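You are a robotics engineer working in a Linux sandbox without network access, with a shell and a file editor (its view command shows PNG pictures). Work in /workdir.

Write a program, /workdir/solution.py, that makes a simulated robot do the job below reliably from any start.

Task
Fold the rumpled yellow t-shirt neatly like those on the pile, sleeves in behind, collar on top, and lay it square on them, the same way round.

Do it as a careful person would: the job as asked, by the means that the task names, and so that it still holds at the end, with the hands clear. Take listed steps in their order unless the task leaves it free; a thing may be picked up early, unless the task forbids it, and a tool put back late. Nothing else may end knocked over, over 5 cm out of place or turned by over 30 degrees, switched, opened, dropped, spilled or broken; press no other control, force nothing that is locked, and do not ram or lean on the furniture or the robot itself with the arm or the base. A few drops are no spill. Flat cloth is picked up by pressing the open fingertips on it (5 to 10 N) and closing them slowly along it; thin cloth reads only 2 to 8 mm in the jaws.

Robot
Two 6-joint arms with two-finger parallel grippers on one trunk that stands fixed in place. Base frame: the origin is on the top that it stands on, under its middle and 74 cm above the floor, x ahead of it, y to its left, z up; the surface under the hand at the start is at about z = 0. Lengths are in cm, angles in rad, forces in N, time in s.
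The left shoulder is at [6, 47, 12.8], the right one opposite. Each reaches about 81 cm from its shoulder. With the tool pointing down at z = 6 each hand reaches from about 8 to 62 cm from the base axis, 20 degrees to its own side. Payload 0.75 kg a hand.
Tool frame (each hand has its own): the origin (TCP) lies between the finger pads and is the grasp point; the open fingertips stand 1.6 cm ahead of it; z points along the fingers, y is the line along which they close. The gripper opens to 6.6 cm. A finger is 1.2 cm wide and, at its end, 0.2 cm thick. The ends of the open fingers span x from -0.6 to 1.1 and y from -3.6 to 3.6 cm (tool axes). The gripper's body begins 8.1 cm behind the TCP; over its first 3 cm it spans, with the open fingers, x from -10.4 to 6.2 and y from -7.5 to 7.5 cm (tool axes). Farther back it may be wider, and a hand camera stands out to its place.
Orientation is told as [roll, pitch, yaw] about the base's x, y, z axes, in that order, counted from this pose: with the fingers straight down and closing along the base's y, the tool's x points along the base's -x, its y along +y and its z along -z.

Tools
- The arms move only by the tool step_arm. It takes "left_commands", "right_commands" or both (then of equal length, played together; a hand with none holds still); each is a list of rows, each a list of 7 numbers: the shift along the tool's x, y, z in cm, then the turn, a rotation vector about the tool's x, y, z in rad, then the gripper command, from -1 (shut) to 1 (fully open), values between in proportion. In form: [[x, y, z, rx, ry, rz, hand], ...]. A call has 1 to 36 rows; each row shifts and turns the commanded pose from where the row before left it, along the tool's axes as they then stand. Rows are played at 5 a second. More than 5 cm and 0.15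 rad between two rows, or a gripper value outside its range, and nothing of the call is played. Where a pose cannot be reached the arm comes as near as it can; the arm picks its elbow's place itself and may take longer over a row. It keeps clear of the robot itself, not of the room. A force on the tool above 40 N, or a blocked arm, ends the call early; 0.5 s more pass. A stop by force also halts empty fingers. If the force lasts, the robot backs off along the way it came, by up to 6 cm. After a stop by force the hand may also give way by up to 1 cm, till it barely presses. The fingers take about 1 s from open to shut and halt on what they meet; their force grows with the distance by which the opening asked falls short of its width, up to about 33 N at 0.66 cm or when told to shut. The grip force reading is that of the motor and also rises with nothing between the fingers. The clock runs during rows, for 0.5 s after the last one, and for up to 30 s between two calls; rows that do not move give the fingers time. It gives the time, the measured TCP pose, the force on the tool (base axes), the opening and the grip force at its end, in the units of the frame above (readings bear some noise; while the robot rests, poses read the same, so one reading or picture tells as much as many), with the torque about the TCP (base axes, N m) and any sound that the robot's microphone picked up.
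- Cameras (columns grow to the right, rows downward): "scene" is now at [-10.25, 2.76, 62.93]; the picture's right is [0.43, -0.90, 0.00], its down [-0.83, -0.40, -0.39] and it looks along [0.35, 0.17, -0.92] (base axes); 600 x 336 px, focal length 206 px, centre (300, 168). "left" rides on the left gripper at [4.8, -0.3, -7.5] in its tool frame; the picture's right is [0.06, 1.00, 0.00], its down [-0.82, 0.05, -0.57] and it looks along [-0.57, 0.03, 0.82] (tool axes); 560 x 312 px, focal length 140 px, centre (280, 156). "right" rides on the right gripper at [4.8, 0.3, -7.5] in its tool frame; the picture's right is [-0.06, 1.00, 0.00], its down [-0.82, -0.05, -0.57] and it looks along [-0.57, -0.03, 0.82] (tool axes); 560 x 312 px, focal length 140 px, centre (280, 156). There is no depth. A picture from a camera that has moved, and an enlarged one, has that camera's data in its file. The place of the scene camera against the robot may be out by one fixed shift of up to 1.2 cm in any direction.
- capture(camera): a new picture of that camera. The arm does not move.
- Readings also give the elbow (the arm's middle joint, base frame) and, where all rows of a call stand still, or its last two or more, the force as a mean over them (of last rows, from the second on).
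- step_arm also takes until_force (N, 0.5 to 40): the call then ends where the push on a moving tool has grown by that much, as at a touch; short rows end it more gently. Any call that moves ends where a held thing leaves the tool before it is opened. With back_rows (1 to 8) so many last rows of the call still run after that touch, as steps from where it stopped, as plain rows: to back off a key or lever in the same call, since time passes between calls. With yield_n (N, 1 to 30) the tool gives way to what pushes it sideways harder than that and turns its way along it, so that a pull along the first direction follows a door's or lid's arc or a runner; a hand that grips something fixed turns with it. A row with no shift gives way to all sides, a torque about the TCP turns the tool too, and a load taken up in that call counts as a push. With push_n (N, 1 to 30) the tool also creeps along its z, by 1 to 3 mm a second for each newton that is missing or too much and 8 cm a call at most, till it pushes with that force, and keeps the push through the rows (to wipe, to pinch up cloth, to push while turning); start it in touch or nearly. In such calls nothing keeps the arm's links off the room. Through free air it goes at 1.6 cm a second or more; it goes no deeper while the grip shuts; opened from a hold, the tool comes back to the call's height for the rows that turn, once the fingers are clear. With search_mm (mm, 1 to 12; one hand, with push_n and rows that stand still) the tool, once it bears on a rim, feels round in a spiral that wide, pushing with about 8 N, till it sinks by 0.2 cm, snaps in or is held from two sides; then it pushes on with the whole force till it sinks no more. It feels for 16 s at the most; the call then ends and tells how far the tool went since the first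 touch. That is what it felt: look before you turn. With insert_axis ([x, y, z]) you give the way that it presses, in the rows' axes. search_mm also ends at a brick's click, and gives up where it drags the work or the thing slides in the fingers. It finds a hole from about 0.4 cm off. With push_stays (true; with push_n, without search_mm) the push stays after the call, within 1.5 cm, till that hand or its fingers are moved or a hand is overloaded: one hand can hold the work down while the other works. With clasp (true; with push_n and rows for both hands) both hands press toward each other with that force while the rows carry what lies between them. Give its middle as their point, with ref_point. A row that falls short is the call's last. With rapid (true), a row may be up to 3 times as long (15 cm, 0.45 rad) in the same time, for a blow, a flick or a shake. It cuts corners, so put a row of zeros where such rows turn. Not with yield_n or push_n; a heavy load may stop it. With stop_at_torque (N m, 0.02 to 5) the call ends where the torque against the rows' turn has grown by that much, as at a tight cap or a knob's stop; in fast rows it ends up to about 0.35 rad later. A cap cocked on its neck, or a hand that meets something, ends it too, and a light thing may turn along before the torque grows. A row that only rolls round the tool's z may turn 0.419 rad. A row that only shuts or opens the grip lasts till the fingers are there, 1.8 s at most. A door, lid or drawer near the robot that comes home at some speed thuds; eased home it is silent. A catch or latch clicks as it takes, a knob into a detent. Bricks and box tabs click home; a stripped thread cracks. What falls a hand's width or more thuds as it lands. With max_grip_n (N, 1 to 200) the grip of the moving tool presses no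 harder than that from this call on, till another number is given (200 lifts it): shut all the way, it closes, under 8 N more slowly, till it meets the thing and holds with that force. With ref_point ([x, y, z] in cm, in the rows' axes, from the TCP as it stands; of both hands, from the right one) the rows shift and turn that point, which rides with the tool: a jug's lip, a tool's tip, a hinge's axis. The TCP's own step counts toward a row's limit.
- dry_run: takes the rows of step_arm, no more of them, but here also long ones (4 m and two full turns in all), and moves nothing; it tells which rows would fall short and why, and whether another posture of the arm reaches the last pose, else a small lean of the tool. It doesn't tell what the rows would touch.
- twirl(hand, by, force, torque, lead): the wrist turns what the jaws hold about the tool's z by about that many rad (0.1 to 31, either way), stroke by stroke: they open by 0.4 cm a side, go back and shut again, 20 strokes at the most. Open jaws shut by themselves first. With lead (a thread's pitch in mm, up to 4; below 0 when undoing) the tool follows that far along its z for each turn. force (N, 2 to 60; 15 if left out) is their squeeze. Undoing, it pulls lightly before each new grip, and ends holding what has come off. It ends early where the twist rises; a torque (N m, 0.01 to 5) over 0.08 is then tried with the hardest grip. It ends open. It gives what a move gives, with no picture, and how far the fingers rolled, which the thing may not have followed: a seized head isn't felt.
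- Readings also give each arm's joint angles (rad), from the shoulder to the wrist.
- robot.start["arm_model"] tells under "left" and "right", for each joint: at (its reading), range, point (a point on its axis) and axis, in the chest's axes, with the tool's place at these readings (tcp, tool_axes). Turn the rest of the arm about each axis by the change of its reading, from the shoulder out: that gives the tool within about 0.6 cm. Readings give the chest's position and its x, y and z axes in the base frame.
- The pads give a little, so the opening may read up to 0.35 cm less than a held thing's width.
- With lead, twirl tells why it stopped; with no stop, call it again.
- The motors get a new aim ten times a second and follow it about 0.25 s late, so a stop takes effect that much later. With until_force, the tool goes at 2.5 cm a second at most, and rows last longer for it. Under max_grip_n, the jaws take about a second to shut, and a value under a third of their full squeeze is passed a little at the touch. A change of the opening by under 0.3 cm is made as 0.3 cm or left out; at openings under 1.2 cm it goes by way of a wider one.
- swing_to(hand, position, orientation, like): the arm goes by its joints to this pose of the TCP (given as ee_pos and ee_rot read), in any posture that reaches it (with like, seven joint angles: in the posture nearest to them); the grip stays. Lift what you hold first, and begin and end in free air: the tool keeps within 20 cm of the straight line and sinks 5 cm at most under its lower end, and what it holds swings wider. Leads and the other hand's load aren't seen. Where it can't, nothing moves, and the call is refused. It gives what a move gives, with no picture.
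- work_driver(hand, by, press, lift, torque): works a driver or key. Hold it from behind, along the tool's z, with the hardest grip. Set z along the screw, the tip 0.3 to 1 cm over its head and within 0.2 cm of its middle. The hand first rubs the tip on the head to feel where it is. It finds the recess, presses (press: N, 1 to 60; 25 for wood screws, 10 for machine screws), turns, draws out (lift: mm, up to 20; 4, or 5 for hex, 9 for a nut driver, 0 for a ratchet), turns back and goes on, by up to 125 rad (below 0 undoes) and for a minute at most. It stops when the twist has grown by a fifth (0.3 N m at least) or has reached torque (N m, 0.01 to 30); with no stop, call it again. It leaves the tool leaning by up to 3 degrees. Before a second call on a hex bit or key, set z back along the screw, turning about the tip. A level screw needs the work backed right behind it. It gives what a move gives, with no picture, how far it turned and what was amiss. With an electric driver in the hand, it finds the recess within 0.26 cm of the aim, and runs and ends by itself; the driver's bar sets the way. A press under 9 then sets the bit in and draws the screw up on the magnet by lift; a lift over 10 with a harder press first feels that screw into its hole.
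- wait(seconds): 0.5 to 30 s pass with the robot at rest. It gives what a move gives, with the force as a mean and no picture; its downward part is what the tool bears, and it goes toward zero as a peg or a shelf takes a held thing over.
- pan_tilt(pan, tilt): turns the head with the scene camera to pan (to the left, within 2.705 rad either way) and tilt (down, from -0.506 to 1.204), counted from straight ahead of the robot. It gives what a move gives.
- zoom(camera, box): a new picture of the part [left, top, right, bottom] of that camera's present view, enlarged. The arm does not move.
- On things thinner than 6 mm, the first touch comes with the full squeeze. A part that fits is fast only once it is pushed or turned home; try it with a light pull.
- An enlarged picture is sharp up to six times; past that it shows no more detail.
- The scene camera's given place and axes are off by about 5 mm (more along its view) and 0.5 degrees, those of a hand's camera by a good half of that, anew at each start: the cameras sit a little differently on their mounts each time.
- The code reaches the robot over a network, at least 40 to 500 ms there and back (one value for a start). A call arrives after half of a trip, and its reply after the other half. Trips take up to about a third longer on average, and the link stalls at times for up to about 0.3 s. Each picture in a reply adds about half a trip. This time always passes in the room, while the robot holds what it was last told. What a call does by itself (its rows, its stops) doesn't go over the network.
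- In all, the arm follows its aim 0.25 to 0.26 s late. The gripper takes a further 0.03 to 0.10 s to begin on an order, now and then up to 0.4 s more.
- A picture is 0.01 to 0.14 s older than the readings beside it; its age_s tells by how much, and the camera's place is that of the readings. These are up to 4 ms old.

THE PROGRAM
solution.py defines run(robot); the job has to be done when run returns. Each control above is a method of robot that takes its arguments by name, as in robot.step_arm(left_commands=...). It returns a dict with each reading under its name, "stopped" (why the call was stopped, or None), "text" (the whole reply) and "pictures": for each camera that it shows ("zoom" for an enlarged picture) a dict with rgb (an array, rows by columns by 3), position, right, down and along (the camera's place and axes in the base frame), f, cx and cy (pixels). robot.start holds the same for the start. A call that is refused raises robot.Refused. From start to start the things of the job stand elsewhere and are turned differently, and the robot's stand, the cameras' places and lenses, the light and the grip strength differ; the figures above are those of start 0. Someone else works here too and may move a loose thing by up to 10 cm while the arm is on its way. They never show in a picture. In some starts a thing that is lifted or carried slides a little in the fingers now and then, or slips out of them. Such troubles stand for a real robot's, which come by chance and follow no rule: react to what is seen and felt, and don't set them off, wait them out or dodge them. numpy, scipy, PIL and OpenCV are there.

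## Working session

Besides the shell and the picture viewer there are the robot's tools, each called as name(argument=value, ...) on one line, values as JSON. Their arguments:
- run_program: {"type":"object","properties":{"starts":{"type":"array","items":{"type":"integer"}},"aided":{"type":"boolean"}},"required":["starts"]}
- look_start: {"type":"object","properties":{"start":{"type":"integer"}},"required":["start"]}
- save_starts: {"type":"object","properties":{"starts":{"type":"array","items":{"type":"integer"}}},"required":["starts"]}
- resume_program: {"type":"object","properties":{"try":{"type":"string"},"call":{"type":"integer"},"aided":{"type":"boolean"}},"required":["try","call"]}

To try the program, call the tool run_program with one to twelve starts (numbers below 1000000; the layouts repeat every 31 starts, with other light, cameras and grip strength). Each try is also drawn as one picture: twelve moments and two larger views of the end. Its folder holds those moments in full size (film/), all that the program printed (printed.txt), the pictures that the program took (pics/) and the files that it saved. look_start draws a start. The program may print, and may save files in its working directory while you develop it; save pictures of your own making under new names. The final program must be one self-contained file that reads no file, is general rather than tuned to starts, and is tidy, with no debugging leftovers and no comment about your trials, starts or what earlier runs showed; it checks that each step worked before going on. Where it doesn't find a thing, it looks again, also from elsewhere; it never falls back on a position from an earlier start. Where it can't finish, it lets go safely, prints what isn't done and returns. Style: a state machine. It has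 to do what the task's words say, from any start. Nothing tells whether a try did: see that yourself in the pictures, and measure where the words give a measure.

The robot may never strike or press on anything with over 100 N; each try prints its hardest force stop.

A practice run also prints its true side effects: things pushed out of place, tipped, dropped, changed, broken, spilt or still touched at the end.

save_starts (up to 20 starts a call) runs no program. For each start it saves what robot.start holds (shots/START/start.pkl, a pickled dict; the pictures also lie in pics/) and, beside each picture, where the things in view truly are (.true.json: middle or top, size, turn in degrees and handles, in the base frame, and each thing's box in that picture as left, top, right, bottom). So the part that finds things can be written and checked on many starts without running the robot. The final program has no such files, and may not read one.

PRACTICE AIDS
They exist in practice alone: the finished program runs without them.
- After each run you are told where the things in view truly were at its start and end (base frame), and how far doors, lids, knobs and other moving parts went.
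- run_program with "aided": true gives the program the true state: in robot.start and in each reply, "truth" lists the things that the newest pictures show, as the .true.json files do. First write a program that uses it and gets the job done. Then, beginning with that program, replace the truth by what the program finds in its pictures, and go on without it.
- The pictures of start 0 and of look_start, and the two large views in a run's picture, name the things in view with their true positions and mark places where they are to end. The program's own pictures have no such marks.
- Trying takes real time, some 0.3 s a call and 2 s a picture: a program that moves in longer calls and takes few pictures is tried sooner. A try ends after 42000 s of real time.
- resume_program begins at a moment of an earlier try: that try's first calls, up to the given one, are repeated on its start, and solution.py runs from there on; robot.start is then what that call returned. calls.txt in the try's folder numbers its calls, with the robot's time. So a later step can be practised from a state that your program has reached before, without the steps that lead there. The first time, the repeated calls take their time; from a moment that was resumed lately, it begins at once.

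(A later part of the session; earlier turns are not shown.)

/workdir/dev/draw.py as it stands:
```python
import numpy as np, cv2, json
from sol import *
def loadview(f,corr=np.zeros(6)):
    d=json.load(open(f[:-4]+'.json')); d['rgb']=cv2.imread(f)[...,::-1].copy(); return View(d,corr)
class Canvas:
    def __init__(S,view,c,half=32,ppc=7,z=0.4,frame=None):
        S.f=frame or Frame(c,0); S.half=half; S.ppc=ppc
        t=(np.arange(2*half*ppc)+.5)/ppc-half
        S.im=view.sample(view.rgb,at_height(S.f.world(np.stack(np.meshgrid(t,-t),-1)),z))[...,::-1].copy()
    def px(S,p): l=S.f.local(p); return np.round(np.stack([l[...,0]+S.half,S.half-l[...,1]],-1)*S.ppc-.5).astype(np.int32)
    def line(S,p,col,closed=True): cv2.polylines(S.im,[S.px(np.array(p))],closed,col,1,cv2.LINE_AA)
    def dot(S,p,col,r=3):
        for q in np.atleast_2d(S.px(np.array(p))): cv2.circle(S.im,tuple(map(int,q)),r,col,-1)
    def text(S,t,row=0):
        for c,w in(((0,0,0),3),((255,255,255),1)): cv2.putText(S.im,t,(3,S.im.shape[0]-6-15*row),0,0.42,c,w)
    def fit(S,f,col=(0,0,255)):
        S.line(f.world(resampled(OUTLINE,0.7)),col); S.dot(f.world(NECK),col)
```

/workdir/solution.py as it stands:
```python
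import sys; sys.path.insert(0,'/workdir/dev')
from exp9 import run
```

View /workdir/view/a.png

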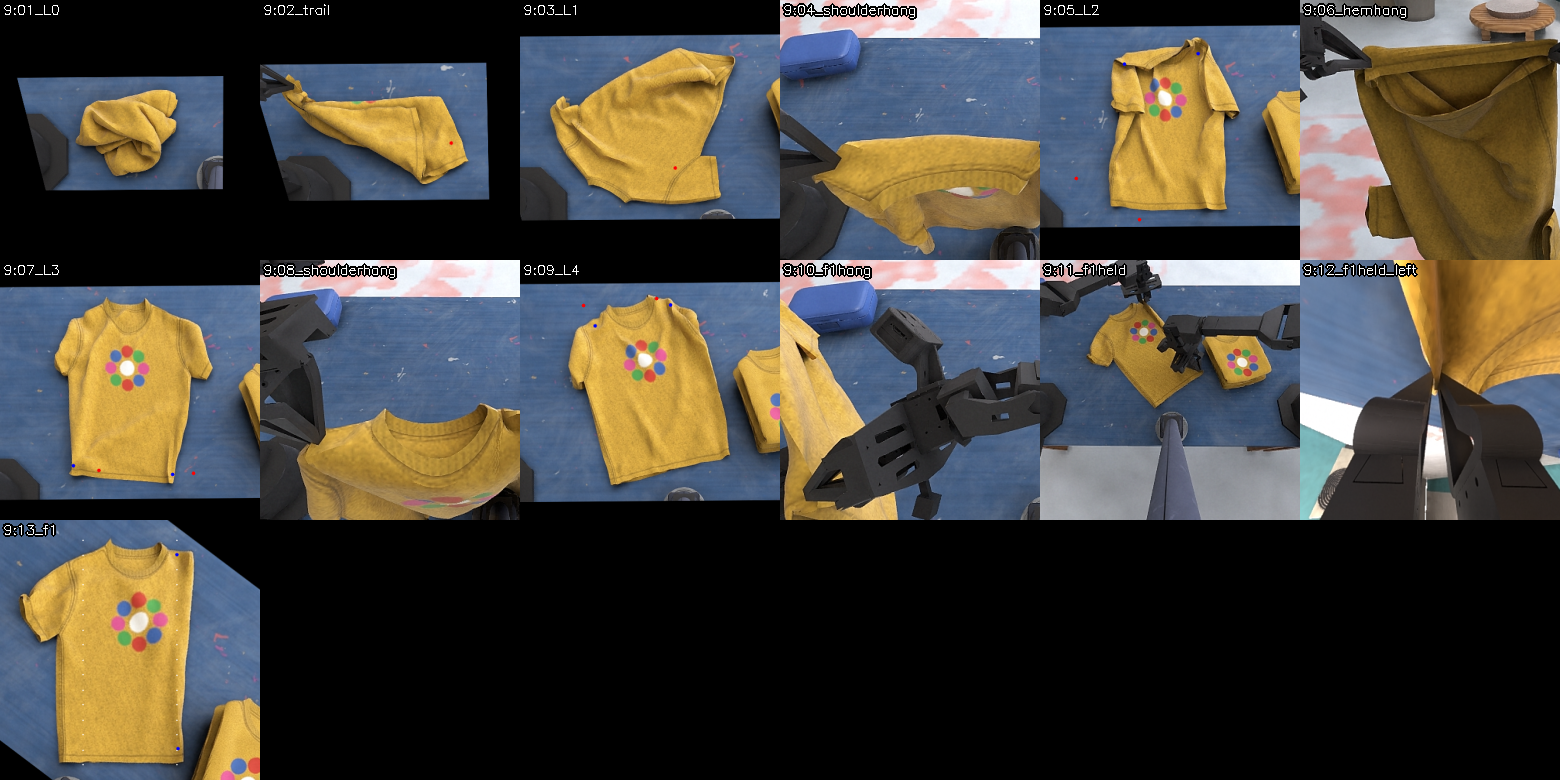

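```bash
cd /workdir; python - <<'EOF'
import glob,re
for d in sorted(glob.glob('runs/010_start*'))+['runs/011_start15','runs/011_start28']:
    C={int(l.split()[0]):(float(l.split()[1]),l.split()[-1]) for l in open(d+'/calls.txt') if l.strip() and l.split()[0].isdigit()}
    ns=[int(m[1]) for l in open(d+'/log.txt') for m in [re.match(r'\[(\d+)\] \S+ pinch',l)] if m]
    mx=sorted([round(C[n][0]-C[n-1][0],1) for n in C if n-1 in C and n not in ns])[-3:]
    print(d[-11:],[round(C[n][0]-C[n-1][0],1) for n in ns][:14],'others',mx)
EOF
cat runs/011_start28/calls.txt | tr '\n' ';' | sed 's/ s step_arm//g'
```

```text
/010_start0 [3.2, 7.8, 7.6, 3.2, 7.9, 7.7, 3.1, 12.4, 8.2] others [7.0, 8.1, 8.4]
010_start11 [3.0, 3.2, 7.8, 3.7, 3.6, 3.5, 8.2, 8.6] others [6.0, 7.3, 7.3]
010_start14 [7.8, 7.8, 3.6, 12.4, 7.8] others [5.0, 6.1, 7.6]
010_start15 [4.1, 4.2, 8.3, 3.5, 8.7, 4.3, 8.2, 8.6, 3.6, 8.0, 4.0] others [8.2, 8.3, 8.6]
/010_start2 [7.8, 7.8, 7.8, 7.8, 3.8] others [5.4, 5.5, 6.6]
010_start21 [8.0, 3.4, 9.2, 8.0, 8.4] others [5.9, 7.1, 8.2]
010_start24 [12.5, 8.3, 8.7, 3.6, 7.8, 3.6, 8.3, 8.8] others [6.6, 7.4, 7.5]
010_start25 [3.6, 3.9, 12.6, 8.0, 12.6, 12.6, 8.0, 3.7] others [7.4, 7.5, 8.1]
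010_start28 [4.4, 3.4] others [7.8, 8.9, 12.5]
/010_start4 [7.7, 7.9, 7.9, 7.9, 7.7, 3.5, 8.0, 3.3, 8.1] others [6.5, 7.7, 7.8]
/010_start5 [8.1, 4.0, 8.6, 8.0, 3.2, 8.2, 7.7, 3.0, 4.2, 8.0] others [7.3, 7.6, 8.0]
/010_start9 [3.9, 7.8, 12.7, 8.5, 8.2, 3.1] others [5.9, 7.3, 8.0]
011_start15 [3.9] others [4.3, 4.5, 4.8]
011_start28 [3.9, 3.7, 2.8, 3.7] others [4.4, 4.5, 4.6]
1 1.1 s pan_tilt;2 2.6;3 2.8 s capture;4 5.3;5 5.5 s zoom;6 5.7 s zoom;7 7.9;8 8.1 s zoom;9 8.3 s zoom;10 10.5;11 10.6 s capture;12 11.2 s capture;13 11.5 s zoom;14 15.0;15 18.9;16 22.7;17 27.2;18 27.3 s capture;19 27.6 s zoom;20 32.2;21 33.0;22 36.7;23 40.0;24 40.8;25 41.0 s capture;26 43.1;27 44.4;28 45.5;29 47.2;30 47.4 s capture;31 48.5;32 49.7;33 52.8;34 52.9 s capture;35 53.3 s zoom;36 56.9;37 57.8;38 60.6;39 64.5;40 68.9;41 69.1 s capture;42 69.5 s zoom;43 73.7;44 74.5;45 78.2;46 81.5;47 85.2;48 86.6;49 87.9;50 91.0;51 91.1 s capture;52 91.5 s zoom;53 95.5;54 96.3;
```

```bash
cd /workdir; for s in 15 28 30 9; do stat -c '%n %y' runs/011_start$s/d*.png runs/011_start$s/log.txt | tail -3 | cut -c1-62; done; stat -c '%n %y' runs/011_start*/pics runs/011_start15/film.png | cut -c1-62; ls runs/011_start2/pics runs/011_start30/pics | head -20; cat runs/011_start15/printed.txt; tail -3 runs/011_start15/log.txt | cut -c1-300
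```

```text
runs/011_start15/d01_L0.png 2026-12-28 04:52:22.757435684 +000
runs/011_start15/d02_trail.png 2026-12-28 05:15:38.546142135 +
runs/011_start15/log.txt 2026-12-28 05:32:10.246178381 +0000
runs/011_start28/d06_trail.png 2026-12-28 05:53:12.661355573 +
runs/011_start28/d07_L2.png 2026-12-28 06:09:11.666259572 +000
runs/011_start28/log.txt 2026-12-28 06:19:24.770281980 +0000
runs/011_start30/d13_f2held_left.png 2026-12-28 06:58:08.81670
runs/011_start30/d14_f2.png 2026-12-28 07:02:40.690376859 +000
runs/011_start30/log.txt 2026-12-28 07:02:40.930376868 +0000
runs/011_start9/d12_f1held_left.png 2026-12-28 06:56:50.406364
runs/011_start9/d13_f1.png 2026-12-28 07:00:07.770371270 +0000
runs/011_start9/log.txt 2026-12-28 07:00:07.946371276 +0000
runs/011_start12/pics 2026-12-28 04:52:04.164435192 +0000
runs/011_start14/pics 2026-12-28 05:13:35.303342034 +0000
runs/011_start15/pics 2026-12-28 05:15:38.511155550 +0000
runs/011_start2/pics 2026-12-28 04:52:41.191515815 +0000
runs/011_start21/pics 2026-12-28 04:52:53.173727941 +0000
runs/011_start24/pics 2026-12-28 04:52:04.612070565 +0000
runs/011_start25/pics 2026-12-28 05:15:22.129973657 +0000
runs/011_start28/pics 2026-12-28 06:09:11.610305715 +0000
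runs/011_start30/pics 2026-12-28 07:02:40.626506272 +0000
runs/011_start4/pics 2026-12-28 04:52:01.707080369 +0000
runs/011_start5/pics 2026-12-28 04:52:49.441984263 +0000
runs/011_start9/pics 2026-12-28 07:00:07.701125068 +0000
runs/011_start15/film.png 1970-01-01 00:00:00.000000000 +0000
runs/011_start2/pics:
000_left.json
000_left.png
000_right.json
000_right.png
000_scene.json
000_scene.png
003_scene.json
003_scene.png
005_zoom.json
005_zoom.png
006_zoom.json
006_zoom.png
008_zoom.json
008_zoom.png
009_zoom.json
009_zoom.png
012_scene.json
012_scene.png
013_scene.json
right_ee_pos: [15.64, 9.13, 2.94]
right_ee_rot: [-0.014, -0.077, 1.145]
right_ft_force: [2.3, 14.7,
```

```bash
cd /workdir; ls runs | sed 's/_start.*//' | uniq -c | tr '\n' ' '; grep -rh -i -E "push|crept|creep" runs/*/printed.txt runs/*/log.txt | grep -v "File\|stopped = " | sed 's/[0-9.]\+/N/g' | sort | uniq -c | sort -rn | head -12 | cut -c1-300; grep -n "push_n" runs/00[1-5]_start*/solution.py dev/lib.py dev/exp7.py | cut -c1-220 | sort -u -t: -k3 | head; python - <<'EOF'
import glob,re
for d in sorted(glob.glob('runs/010_start*')):
    C={int(l.split()[0]):(float(l.split()[1]),l.split()[-1]) for l in open(d+'/calls.txt') if l.strip() and l.split()[0].isdigit()}
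    for l in open(d+'/log.txt'):
        m=re.match(r'\[(\d+)\] \S+ pinch',l)
        if m and l.count('|')==1: n=int(m[1]); print(round(C[n][0]-C[n-1][0],1),d[-7:],l.split('pinch')[1].strip())
EOF
```

```text
      1 003       1 004       4 005      12 006      12 007       1 008       1 009      12 010      12 011       2 [N] pushed t=N real=N | r p=[N -N N] e=[-N -N N] er=[-N  N -N] F=[-N, -N, -N] w=N gf=N
      2 [N] pushed t=N real=N | l p=[N N  N] e=[-N -N -N] er=[-N -N   -N] F=[-N, -N, N] w=N gf=N
      2 [N] pushed t=N real=N | l p=[N  N  N] e=[N N N] er=[N N N] F=[N, -N, -N] w=N gf=N
      1 [N] pushed t=N real=N | r p=[N -N N ] e=[-N -N N] er=[-N  N -N] F=[N, -N, N] w=N gf=N
      1 [N] pushed t=N real=N | r p=[N -N N ] e=[-N -N N] er=[-N  N -N] F=[-N, -N, N] w=N gf=N
      1 [N] pushed t=N real=N | r p=[N  N  N] e=[-N  N -N] er=[-N   -N  N] F=[-N, -N, N] w=N gf=N
      1 [N] pushed t=N real=N | r p=[N  N  N] e=[ N -N -N] er=[-N -N -N] F=[-N, -N, N] w=N gf=N
      1 [N] pushed t=N real=N | r p=[N  N  N] e=[ N  N -N] er=[N N   N  ] F=[-N, -N, N] w=N gf=N
      1 [N] pushed t=N real=N | r p=[N  N   N ] e=[ N -N  -N] er=[-N -N -N] F=[-N, -N, N] w=N gf=N
      1 [N] pushed t=N real=N | l p=[N N  N] e=[ N -N -N] er=[-N -N -N  ] F=[-N, N, N] w=N gf=N
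      1 [N] pushed t=N real=N | l p=[N N  N] e=[ N  N -N] er=[-N -N  N] F=[-N, N, N] w=N gf=N
      1 [N] pushed t=N real=N | l p=[N N  N] e=[ N  N -N] er=[ N -N  N] F=[N, N, N] w=N gf=N
runs/004_start12/solution.py:19:    B.grip(left=-1,n=10,opt=dict(push_n=7)); B.st('shut',[s]); print(B.last['text'][-400:])
runs/004_start12/solution.py:18:    B.grip(left=1,n=4,opt=dict(push_n=7)); B.st('push',[s]); print(B.last['text'][-400:])
3.2 _start0 tip | l [29.5 10.3  0.6] e=[ 0.2 -0.5  0.6] w=0.27
7.8 _start0 low | r [14.8 17.1  0.6] e=[-0.1 -0.1  0.6] w=0.27
7.6 _start0 tip | l [64.9 24.1  1. ] e=[ 0.7 -0.6  0.6] w=0.36
3.2 _start0 low | r [13.1  9.7  0. ] e=[ 0.2 -0.2  0.6] w=0.3
7.7 _start0 tip | l [14.8 11.   0.3] e=[ 0.8 -0.5  0.6] w=0.42
3.1 _start0 low | r [20.9 11.9  0.4] e=[-0.1  0.2  0.6] w=0.33
3.0 start11 tip | l [20.4 23.9  0.2] e=[ 0.3 -0.3  0.6] w=0.33
3.2 start11 low | r [28.8 14.   0.4] e=[ 0.7 -0.2  0.6] w=0.36
7.8 start11 tip | l [37.7  3.5  0.2] e=[ 0.1 -0.5  0.6] w=0.42
3.7 start11 low | r [20.5 17.7  0.4] e=[ 0.5 -0.2  0.6] w=0.36
3.6 start11 tip | l [36.1  2.2  0.2] e=[ 0.1 -0.5  0.6] w=0.35
3.5 start11 low | r [16.3  8.6  0.1] e=[ 0.7 -0.2  0.6] w=0.42
7.8 start14 tip | l [15.8 19.6 -0. ] e=[ 0.4 -0.3  0.6] w=0.45
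7.8 start14 low | r [30.7 11.6  0.4] e=[0.6 0.5 0.6] w=0.83
3.6 start14 tip | l [41.2 -6.4  0.2] e=[ 0.2 -0.7  0.6] w=0.42
12.4 start14 low | r [20.7 20.3  0.4] e=[-0.2  1.1  0.6] w=0.29
4.1 start15 tip | l [28.2  1.4  0.2] e=[ 0.1 -0.2  0.6] w=0.35
4.2 start15 low | r [17.2  8.3  0.4] e=[-0.3  1.1  0.6] w=0.46
8.3 start15 tip | r [ 61.6 -21.2   0.8] e=[ 0.1 -0.   0.6] w=0.32
3.5 start15 low | l [28.2  5.1  0.1] e=[ 0.2 -0.2  0.6] w=0.35
3.6 start15 h1 | l [33.6 23.7  0.4] e=[ 0.4 -0.1  0.6] w=0.19
8.0 start15 s1 | l [25.7 28.5  0.2] e=[ 0.2 -0.2  0.6] w=0.32
4.0 start15 h-1 | l [24.4 -3.   0.3] e=[0.7 0.  0.6] w=0.32
7.8 _start2 tip | l [23.9 11.2  0.3] e=[-0.2 -0.3  0.6] w=0.47
7.8 _start2 low | r [14.9 12.   0.4] e=[ 0.6 -0.1  0.6] w=0.31
8.0 start21 tip | l [11.9 10.   0.4] e=[ 0.3 -0.2  0.6] w=0.34
3.4 start21 low | r [20.7  8.7 -0. ] e=[ 0.  -0.1  0.6] w=0.25
12.5 start24 tip | l [27.9 14.1  0.3] e=[ 0.2 -0.5  0.6] w=0.47
8.3 start24 low | r [18.5 12.3 -0. ] e=[ 0.6 -0.1  0.6] w=0.79
8.7 start24 tip | l [58.3 20.4  0.2] e=[ 0.6 -0.3  0.6] w=0.4
3.6 start24 low | r [27.5  4.2 -0.3] e=[-0.   0.2  0.6] w=0.4
7.8 start24 tip | l [43.6 -5.   0.1] e=[ 0.3 -0.5  0.6] w=0.32
3.6 start24 low | r [13.9  4.1 -0.3] e=[ 0.7 -0.1  0.6] w=0.32
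3.6 start25 tip | l [16.3  7.7  0.6] e=[ 0.6 -0.1  0.6] w=0.37
3.9 start25 low | r [19.5  7.4  0.3] e=[0.7 0.  0.6] w=0.26
4.4 start28 tip | l [19.1  4.2  0. ] e=[1.  0.  0.6] w=0.47
3.4 start28 low | r [16.7 22.4  0.8] e=[-0.3 -0.2  0.6] w=0.2
7.7 _start4 tip | l [28.3  5.4  0.3] e=[ 0.  -0.4  0.6] w=0.3
7.9 _start4 low | r [20.9 11.4  0.5] e=[-0.   0.1  0.6] w=0.46
7.7 _start4 h1 | l [46.9 23.3  0.3] e=[ 0.4 -0.5  0.6] w=0.3
3.5 _start4 s1 | l [38.8 30.7  0.3] e=[ 0.6 -0.5  0.6] w=0.32
8.0 _start4 h-1 | l [30.2 -0.1  0.3] e=[ 1.1 -0.2  0.6] w=0.9
3.3 _start4 s-1 | l [19.5  0.8  0.1] e=[ 0.5 -0.3  0.6] w=0.23
8.1 _start5 tip | l [18.   9.2  0.5] e=[ 0.3 -0.2  0.6] w=0.38
4.0 _start5 low | r [23.4  4.4  0.1] e=[ 0.6 -0.   0.6] w=0.28
3.2 _start5 s1 | l [23.4 24.3  0.4] e=[ 0.6 -0.4  0.6] w=0.38
8.2 _start5 h1 | l [50.  20.6  0.4] e=[ 0.5 -0.2  0.6] w=0.35
7.7 _start5 s-1 | l [17.4 -5.6  0.6] e=[ 0.7 -0.   0.6] w=0.38
3.0 _start5 h-1 | r [45.1 -6.6  0.2] e=[ 0.4 -0.1  0.6] w=0.32
3.9 _start9 tip | l [19.2 12.   0.3] e=[ 0.4 -0.   0.6] w=0.4
7.8 _start9 low | r [22.9  4.7 -0.1] e=[ 0.7 -0.   0.6] w=0.24
3.1 _start9 s1 | l [21.7 27.8  0.3] e=[ 1.  -0.2  0.6] w=0.36
```

```bash
cd /workdir; cat runs/004_start12/printed.txt | cut -c1-330 | head -50; for d in runs/005_start*; do grep -E -B1 -A2 "pushed" $d/printed.txt | cut -c1-170 | head -16; done | head -70; grep -n -A14 "def pinch" runs/005_start*/solution.py dev/lib.py | cut -c1-240 | head -30
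```

```text
{'name': 'yellow t-shirt', 'centre': [17.2, 20.6, 2.6], 'corners': [[24.7, 29.4, 0.8], [8.4, 28.3, 0.5], [8.4, 15.9, 3.1], [22.8, 8.4, 0.7]], 'top_z': 7.3, 'own_corners': [[18.6, 19.3, 0.1], [17.7, 26.0, 0.1], [17.1, 30.1, 0.5], [20.4, 11.3, 0.1]], 'lies_open': 0.24, 'neck': [21.7, 31.2, 0.1]}
[3] above t=5.0 real=8 | l p=[19.8 14.2 14.6] e=[ 0.2  0.5 -0.4] er=[ 0.02 -0.01  0.01] F=[-2.2, 5.3, -1.8] w=6.59 gf=0.2
[1.183, 0.037, 0.0, 1.805, -0.017, 1.318, 0.014] [-1.18340833  0.03506632  1.80623181  0.01835621  1.31855719 -0.01698997]
[4] zero t=5.9 real=10 | l p=[19.8 14.1 14.6] e=[ 0.2  0.5 -0.4] er=[ 0.02 -0.01  0.01] F=[-3.1, 6.4, -1.0] w=6.59 gf=0.0
[5] zero t=6.8 real=11 | l p=[19.8 14.1 14.6] e=[ 0.2  0.4 -0.4] er=[ 0.02 -0.01  0.01] F=[-3.3, 5.7, -1.0] w=6.59 gf=0.0
[6] zero t=7.7 real=13 | l p=[19.8 14.1 14.6] e=[ 0.2  0.4 -0.4] er=[ 0.02 -0.01  0.01] F=[-2.1, 5.8, -1.0] w=6.59 gf=0.0
[8] low t=9.3 real=19 | l p=[19.9 13.8  6.2] e=[0.3 0.1 0.2] er=[ 0.01 -0.01  0.  ] F=[-1.1, -1.5, 2.1] w=6.59 gf=0.0
  STOP step_arm stopped in row 11 (left hand): the force on the tool changed by as much as was asked; the commanded pose now lies on the row's line, as far along as the tool got
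[10] touch t=12.5 real=74 | l p=[20.  13.6  2.2] e=[ 0.4 -0.1  2.2] er=[-0.   -0.02 -0.  ] F=[1.4, -1.1, 2.3] w=6.59 gf=0.1
time: 12.5
left_ee_pos: [19.96, 13.6, 2.22]
left_ee_rot: [0.014, -0.007, -1.185]
left_ft_force: [1.4, -1.1, 2.3]
left_wrist_torque: [-0.11, 0.14, -0.02]
left_grip_width: 6.59
left_grasp_force: 0.1
left_joint angles: [1.183, 0.225, 0.0, 2.012, -0.017, 0.899, 0.007]
left_elbow: [10.71, 35.39, 40.69]
right_ee_pos: [39.47, -46.93, 20.22]
right_ee_rot: [0.0, 0.019, 0.007]
right_ft_force: [0.3, 1.1, 0.7]
right_wrist_torque: [0.04, 0.02, 0.0]
right_grip_width: 6.59
right_grasp_force: 0.0
right_joint angles: [0.002, -0.065, 0.0, 1.733, 0.0, 1.492, -0.007]
right_elbow: [9.99, -46.99, 43.09]
left joints allow a turn about the tool's z of: [2.967, -2.967]
chest position: [0.0, -0.01, 12.79]
chest axes: [[1.0, 0.0, 0.0], [0.0, 1.0, 0.0], [0.0, 0.0, 1.0]]
head pan, tilt: [0.0, 1.201]
stopped in row 11 (left hand): the force on the tool changed by as much as was asked; the commanded pose now lies on the row's line, as far along as the tool got
[11] zero t=13.6 real=99 | l p=[20.  13.6  2.2] e=[0. 0. 0.] er=[0. 0. 0.] F=[0.4, -0.1, 0.9] w=6.59 gf=0.0
[12] push t=15.1 real=130 | l p=[20.1 13.3  2.2] e=[ 0.1 -0.3 -0.1] er=[-0.01 -0.01 -0.  ] F=[-0.8, 1.8, 11.6] w=6.59 gf=0.1
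.31]
right_wrist_torque: [0.06, -0.01, 0.03]
right_grip_width: 6.59
right_grasp_force: 0.1
right_joint angles: [0.002, -0.065, 0.0, 1.733, 0.0, 1.492, -0.007]
right_elbow: [9.99, -46.99, 43.09]
left joints allow a turn about the tool's z of: [2.967, -2.967]
chest position: [0.0, -0.01, 12.79]
chest axes: [[1.0, 0.0, 0.0001], [0.0, 1.0, 0.0001], [-0.0001, -0.0001, 1.0]]
head pan, tilt: [0.0, 1.201]
[13] shut t=19.2 real=234 | l p=[20.  13.2  2.2] e=[ 0.1 -0.4 -0.1] er=[-0.02 -0.    0.  ] F=[-3.0, 3.5, 7.7] w=0.85 gf=18.3
0.14, 0.21]
right_wrist_torque: [0.02, -0.02, 0.02]
right_grip_width: 6.59
right_grasp_force: 0.1
right_joint angles: [0.002, -0.065, 0.0, 1.733, 0.0, 1.492, -0.007]
right_elbow: [9.99, -46.99, 43.09]
```

```bash
cd /workdir; ls; wc -l src/*.py dev/*.py
```

```text
dev
old
pics
runs
shots
solution.py
src
start0
view
   152 src/a_geometry.py
   149 src/b_motion.py
   116 src/c_vision.py
   237 src/d_pattern.py
   185 src/e_room.py
   206 src/f_plan.py
    70 src/g_hands.py
     3 dev/build.py
    17 dev/draw.py
   202 dev/exp7.py
   188 dev/exp8.py
   188 dev/exp9.py
    34 dev/fake.py
    47 dev/layouts.py
   122 dev/lib.py
    22 dev/mkset.py
    17 dev/mont.py
    11 dev/sheet.py
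  1115 dev/sol.py
    32 dev/spy.py
    18 dev/t_cal.py
    30 dev/t_collar.py
     8 dev/t_fit.py
    10 dev/t_show.py
    14 dev/t_tab.py
    26 dev/tipcal.py
  3219 total
```

```bash
cd /workdir; cat src/a_geometry.py src/b_motion.py src/g_hands.py
```

```text
import itertools
import math

import cv2
import numpy as np
from scipy.optimize import least_squares
from scipy.spatial.transform import Rotation, Slerp

SIDES = ("left", "right")
OTHER = {"left": "right", "right": "left"}
SIGN = {"left": 1.0, "right": -1.0}
UP = np.array([0.0, 0.0, 1.0])

# The robot (cm, rad).
SHOULDER = {side: np.array([6.0, 47.0 * SIGN[side], 12.8]) for side in SIDES}
UPPER_ARM, FOREARM, HAND = 30.6, 30.0, 21.6
WRIST_REACH = 58.0
WRIST_BEND = 2.08
TOOL_DOWN = np.diag([-1.0, 1.0, -1.0])
FULL_OPENING = 6.6
FINGERTIP = np.array([0.25, 0.0, 1.6])
GRIPPER_HULL = np.array(
    [[6.2, 0, -7], [2.5, 7.5, -8.1], [2.5, -7.5, -8.1], [-2.5, 7.5, -8.1], [-2.5, -7.5, -8.1],
     [2.5, 0, -8.1], [2, 4, -4], [2, -4, -4], [-10.4, 2.5, -8.1], [-10.4, -2.5, -8.1],
     [-13, 0, -12], [4, 0, -14], [4, 4, -20], [4, -4, -20]]) - FINGERTIP
POST_FOOT, POST_TOP = np.array([1.0, 0.0, 0.0]), np.array([-16.0, 0.0, 52.0])
HEAD, HEAD_RADIUS = np.array([-14.0, 0.0, 61.0]), 9.0
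POST_RADIUS, POST_FOOT_RADIUS, ARM_FOOT_RADIUS = 2.5, 5.0, 10.7


class Setback(Exception):
    """A step did not work; the job looks again and goes on from what it sees."""


# ---------------------------------------------------------------- geometry

def unit(vector):
    vector = np.asarray(vector, float)
    return vector / (np.linalg.norm(vector, axis=-1, keepdims=True) + 1e-9)


def heading(vector):
    return math.atan2(vector[1], vector[0])


def direction(angle):
    return np.stack([np.cos(angle), np.sin(angle)], -1)


def wrapped(angle, period=2 * math.pi):
    return (angle + period / 2) % period - period / 2


def at_height(xy, z):
    xy = np.asarray(xy, float)[..., :2]
    return np.concatenate([xy, np.broadcast_to(z, xy.shape[:-1])[..., None]], -1)


def turn(rotation_vector):
    return Rotation.from_rotvec(rotation_vector).as_matrix()


def turn_between(start, end):
    """The rotation vector, in the axes of start, that leads from start to end."""
    return Rotation.from_matrix(start.T @ end).as_rotvec()


def tool_axes(yaw, tilt):
    """The tool leaning by tilt towards yaw, its fingers closing level and across yaw."""
    yaw, tilt = np.broadcast_arrays(yaw, tilt)
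    ahead, sine, cosine = at_height(direction(yaw), 0.0), np.sin(tilt)[..., None], np.cos(tilt)[..., None]
    return np.stack([-cosine * ahead - sine * UP, np.cross(UP, ahead), sine * ahead - cosine * UP], -1)


def lean_of(axes):
    """The level rotation vector by which a tool leans away from straight down."""
    return unit(np.cross(-UP, axes[:, 2])) * math.acos(np.clip(-axes[2, 2], -1, 1))


def yaw_of(axes):
    """The yaw that a tool has when it is stood upright."""
    return heading(-(turn(-lean_of(axes)) @ axes)[:, 0])


def bearing(side, point):
    return heading(np.asarray(point)[:2] - SHOULDER[side][:2])


def outward(side, point, tilt):
    """The pose at point with the tool leaning straight away from the arm's shoulder."""
    return np.asarray(point, float), tool_axes(bearing(side, point), tilt)


def arm_posture(side, point, axes):
    """Shoulder-to-wrist distance, wrist bend and the forearm's direction for one pose or many."""
    wrist = point - HAND * axes[..., 2] - SHOULDER[side]
    span = np.linalg.norm(wrist, axis=-1)
    inner = np.arccos(np.clip((span ** 2 + FOREARM ** 2 - UPPER_ARM ** 2) / (2 * span * FOREARM), -1, 1))
    slope = np.arctan2(np.hypot(wrist[..., 0], wrist[..., 1]), wrist[..., 2]) + inner
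    forearm = at_height(unit(wrist[..., :2]) * np.sin(slope)[..., None], np.cos(slope))
    return span, np.arccos(np.clip((forearm * axes[..., 2]).sum(-1), -1, 1)), forearm


def within_reach(side, point, axes):
    """The nearest pose that the arm holds without stretching out or overbending its wrist."""
    for _ in range(400):
        span, bend, _ = arm_posture(side, point, axes)
        if span <= WRIST_REACH and bend <= WRIST_BEND:
            break
        away = unit(point - SHOULDER[side])
        if axes[:, 2] @ away > 0.9:
            point = point - 0.1 * away
        else:
            axes = turn(0.01 * unit(np.cross(axes[:, 2], away))) @ axes
    return point, axes


def post_distance(points):
    """The distance of points from the head and the post that carries it."""
    along = POST_TOP - POST_FOOT
    share = np.clip((points - POST_FOOT) @ along / (along @ along), 0, 1)
    return np.minimum(np.linalg.norm(points - POST_FOOT - share[..., None] * along, axis=-1) - POST_RADIUS,
                      np.linalg.norm(points - HEAD, axis=-1) - HEAD_RADIUS)


def excess(values):
    """The squares of what lies above zero."""
    return np.maximum(values, 0) ** 2


def box_distance(local, half_size):
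    """Signed distance of points from a rectangle about the origin."""
    beyond = np.abs(local) - half_size
    return np.linalg.norm(np.maximum(beyond, 0), axis=-1) + np.minimum(beyond.max(-1), 0)


class Frame:
    """Axes on the table: v runs towards a shirt's collar and u to the right of that."""

    def __init__(self, origin, angle):
        self.origin = np.asarray(origin, float)
        self.angle = float(angle)
        self.v = direction(self.angle)
        self.u = np.array([self.v[1], -self.v[0]])

    def world(self, local):
        local = np.asarray(local, float)
        return self.origin + local[..., :1] * self.u + local[..., 1:] * self.v

    def local(self, points):
        offset = np.asarray(points, float)[..., :2] - self.origin
        return np.stack([offset @ self.u, offset @ self.v], -1)


# ---------------------------------------------------------------- motion

class Arms:
    """Moves both hands through poses, each the fingertips' place and the tool's axes in the base frame."""

    ROW_SHIFT, ROW_TURN, ROWS_PER_CALL = 4.5, 0.14, 36
    PRESS_DEPTH = 0.6

    def __init__(self, robot):
        self.robot = robot
        self.reading = robot.start
        self.aim = {side: self.pose(side) for side in SIDES}
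        self.opening = {side: self.width(side) if self.width(side) > 1.5 else 0.0 for side in SIDES}

    def pose(self, side):
        axes = Rotation.from_euler("xyz", self.reading[side + "_ee_rot"]).as_matrix() @ TOOL_DOWN
        return np.array(self.reading[side + "_ee_pos"], float) + axes @ FINGERTIP, axes

    def place(self, side):
        return self.pose(side)[0]

    def width(self, side):
        return float(self.reading[side + "_grip_width"])

    def holds_cloth(self, side):
        return self.opening[side] == 0 and 0.04 < self.width(side) < 2.5

    def wait(self, seconds):
        self.reading = self.robot.wait(seconds=seconds)

    def play(self, tracks, **options):
        """Plays one (point, axes, opening) per row and hand; tells whether a stop ended it."""
        count = len(next(iter(tracks.values())))
        for first in range(0, count, self.ROWS_PER_CALL):
            commands, passed = {}, {}
            for side, track in tracks.items():
                point, axes = self.aim[side]
                passed[side] = [(point, axes, self.opening[side])] + track[first:first + self.ROWS_PER_CALL]
                rows = []
                for next_point, next_axes, opening in passed[side][1:]:
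                    shift = next_point - point - (next_axes - axes) @ FINGERTIP
                    rows.append([*(axes.T @ shift).tolist(), *turn_between(axes, next_axes).tolist(),
                                 float(np.clip(2 * opening / FULL_OPENING - 1, -1, 1))])
                    point, axes = next_point, next_axes
                commands[side + "_commands"] = rows
            self.reading = self.robot.step_arm(**commands, **options)
            stopped = self.reading["stopped"]
            for side, poses in passed.items():
                self.aim[side], self.opening[side] = poses[-1][:2], poses[-1][2]
                if stopped:
                    self.aim[side] = self.pose(side) if "measured" in stopped else self._where_stopped(side, poses)
            if stopped:
                return True
        return False

    def _where_stopped(self, side, poses):
        """The pose on the commanded line that lies nearest to where the tool is."""
        point, axes = self.pose(side)
        line = [pose for start, end in zip(poses, poses[1:]) for pose in self._between(start, end, 8)]
        best = min(line, key=lambda pose: np.linalg.norm(pose[0] - point)
                   + 5 * np.linalg.norm(turn_between(pose[1], axes)))
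        return best[:2] if np.linalg.norm(best[0] - point) < 2.5 else (point, axes)

    @staticmethod
    def _between(start, end, count):
        twist = turn_between(start[1], end[1])
        return [(start[0] + (end[0] - start[0]) * t, start[1] @ turn(twist * t), end[2])
                for t in np.arange(1, count + 1) / count]

    def move(self, ways, speed=ROW_SHIFT, openings=None, rest=0, **options):
        """Takes the hands together through their lists of (point, axes), at speed cm a row."""
        sides = list(ways)
        opening = {side: (openings or {}).get(side, self.opening[side]) for side in sides}
        fine = {side: [] for side in sides}
        here = {side: (*self.aim[side], opening[side]) for side in sides}
        for index in range(max(map(len, ways.values()))):
            goal = {}
            for side in sides:
                point, axes = ways[side][min(index, len(ways[side]) - 1)]
                goal[side] = (np.asarray(point, float), here[side][1] if axes is None else axes, opening[side])
            count = 1 + int(8 * max(self._rows_needed(here[side], goal[side], speed) for side in sides))
            for side in sides:
                fine[side] += [(*within_reach(side, point, axes), width)
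                               for point, axes, width in self._between(here[side], goal[side], count)]
            here = goal
        tracks = {side: [] for side in sides}
        last = {side: self.aim[side] for side in sides}
        count = len(fine[sides[0]])
        for index in range(count):
            if index + 1 == count or max(
                    self._rows_needed(last[side], fine[side][index + 1], speed) for side in sides) > 1:
                steps = math.ceil(max(self._rows_needed(last[side], fine[side][index], self.ROW_SHIFT)
                                      for side in sides) + 1e-9)
                for side in sides:
                    tracks[side] += self._between(last[side], fine[side][index], steps)
                    last[side] = fine[side][index]
        stopped = self.play({side: track + track[-1:] * rest for side, track in tracks.items()}, **options)
        if not stopped:
            self._check_arrival(sides)
        elif "until_force" not in options:
            raise Setback("a move was stopped: " + str(self.reading["stopped"]))
        return stopped

    def _rows_needed(self, start, end, speed):
        return max(np.linalg.norm(end[0] - start[0]) / speed,
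                   np.linalg.norm(turn_between(start[1], end[1])) / self.ROW_TURN)

    def _check_arrival(self, sides):
        for side in sides:
            if np.linalg.norm(self.place(side) - self.aim[side][0]) > 4.5:
                self.aim[side] = self.pose(side)
                raise Setback(f"the {side} hand fell short of its pose")

    def settle(self, goals, tolerance=0.35):
        """Takes out what the soft joints leave between the hands and their goals."""
        errors = {side: goal - self.place(side) for side, goal in goals.items()}
        ways = {side: [(self.aim[side][0] + np.clip(error, -2, 2), None)]
                for side, error in errors.items() if np.linalg.norm(error) > tolerance}
        if ways:
            self.move(ways)

    def set_opening(self, openings):
        self.play({side: [(*self.aim[side], opening)] for side, opening in openings.items()})

    def press_and_shut(self, heights, force):
        """Lowers the open fingertips to the cloth, presses lightly and shuts them slowly."""
        tracks = {}
        for side, height in heights.items():
            point, axes = self.aim[side]
            drop = np.clip(self.place(side)[2] - height, 0, 8) * UP
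            opening = self.opening[side]
            tracks[side] = ([(point - 0.6 * drop, axes, opening)] + [(point - drop, axes, opening)] * 5
                            + [(point - drop, axes, opening * part) for part in (0.6, 0.3, 0.0)])
        stopped = self.play(tracks, push_n=force)
        for side in () if stopped else heights:
            point, axes = self.aim[side]
            sunk = (self.place(side)[2] - self.PRESS_DEPTH - point[2]) / axes[2, 2]
            self.aim[side] = point + sunk * axes[:, 2], axes
        if stopped or any(self.width(side) > 2.5 for side in heights):
            self.play({side: [(self.aim[side][0] + 0.4 * UP, self.aim[side][1], 0.0)] * 6 for side in heights})

    def swing(self, side, point, axes):
        """Goes to a pose by the joints, which also frees an arm that is stuck."""
        angles = Rotation.from_matrix(axes @ TOOL_DOWN).as_euler("xyz")
        self.reading = self.robot.swing_to(hand=side, position=(point - axes @ FINGERTIP).tolist(),
                                           orientation=angles.tolist())
        self.aim[side] = (point, axes) if np.linalg.norm(self.place(side) - point) < 3 else self.pose(side)


# ---------------------------------------------------------------- handling cloth

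class Hands:
    """Pinches cloth, carries it and lets go of it."""

    TRAVEL_HEIGHT, HOVER_HEIGHT = 13.0, 2.6
    REST = {side: outward(side, (33, 47 * SIGN[side], 24), 0.0) for side in SIDES}

    def __init__(self, arms):
        self.arms = arms

    def _route(self, side, point, axes):
        """A way to a pose above the things on the table, turning the wrist the way that is free."""
        start, start_axes = self.arms.aim[side]
        start = at_height(start, max(start[2], self.TRAVEL_HEIGHT))
        end = at_height(point, max(point[2], self.TRAVEL_HEIGHT))
        middle = (start + end) / 2
        middle[0] = max(middle[0], min(20.0, 34.0 - abs(middle[1])))
        twists = [wrapped(yaw_of(each) - bearing(side, place)) for place, each in ((start, start_axes), (end, axes))]
        lean = (lean_of(start_axes) + lean_of(axes)) / 2
        halfway = turn(lean) @ tool_axes(bearing(side, middle) + sum(twists) / 2, 0.0)
        return [(start, start_axes), (middle, halfway), (end, axes), (point, axes)]

    def go(self, poses, openings=None):
        self.arms.move({side: self._route(side, *pose) for side, pose in poses.items()}, openings=openings)

    def park(self, sides=SIDES):
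        """Takes hands out of the camera's view, keeping most of their twist."""
        poses = {}
        for side in sides:
            (point, axes), rest = self.arms.aim[side], self.REST[side][0]
            if np.linalg.norm(point - rest) > 1:
                twist = np.clip(wrapped(yaw_of(axes) - bearing(side, point)), -1.6, 1.6)
                poses[side] = rest, tool_axes(bearing(side, rest) + twist, 0.0)
        if poses:
            self.go(poses)

    def pinch(self, poses, opening, force=6.0):
        """Pinches the cloth at these poses; a hand that gets none tries once more, wider and harder."""
        arms = self.arms
        above = {side: point + self.HOVER_HEIGHT * UP for side, (point, _) in poses.items()}
        self.go({side: (above[side], axes) for side, (_, axes) in poses.items()}, dict.fromkeys(poses, opening))
        arms.settle(above, 0.5)
        arms.press_and_shut({side: point[2] + 0.5 for side, (point, _) in poses.items()}, force)
        empty = [side for side in poses if not arms.holds_cloth(side)]
        if empty:
            arms.move({side: [(above[side], None)] for side in empty}, openings=dict.fromkeys(empty, opening + 1), rest=4)
            arms.settle({side: above[side] for side in empty}, 0.5)
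            arms.press_and_shut({side: poses[side][0][2] + 0.5 for side in empty}, force + 3)
        if not all(arms.holds_cloth(side) for side in poses):
            raise Setback("the fingers caught no cloth")

    def carry(self, legs, speed, rest=0):
        """Takes the held cloth along legs of a plan and makes sure that it is still held."""
        self.arms.move({side: [pose for leg in legs for pose in leg[side]] for side in legs[0]}, speed=speed, rest=rest)
        if not all(self.arms.holds_cloth(side) for side in legs[0]):
            raise Setback("the cloth slipped out of the fingers")

    def let_go(self, sides, opening=3.5, sweep=(0.0, 0.0)):
        """Opens the fingers, sweeps them along the cloth if asked, and lifts them clear."""
        arms = self.arms
        arms.play({side: [(*arms.aim[side], opening)] * 2 for side in sides})
        ways = {}
        for side in sides:
            point, axes = arms.aim[side]
            swept = point + at_height(sweep, 0.0)
            ways[side] = [(swept, None), (swept + 3 * UP - 2 * axes[:, 2], None)]
        arms.move(ways, speed=2.0)
```

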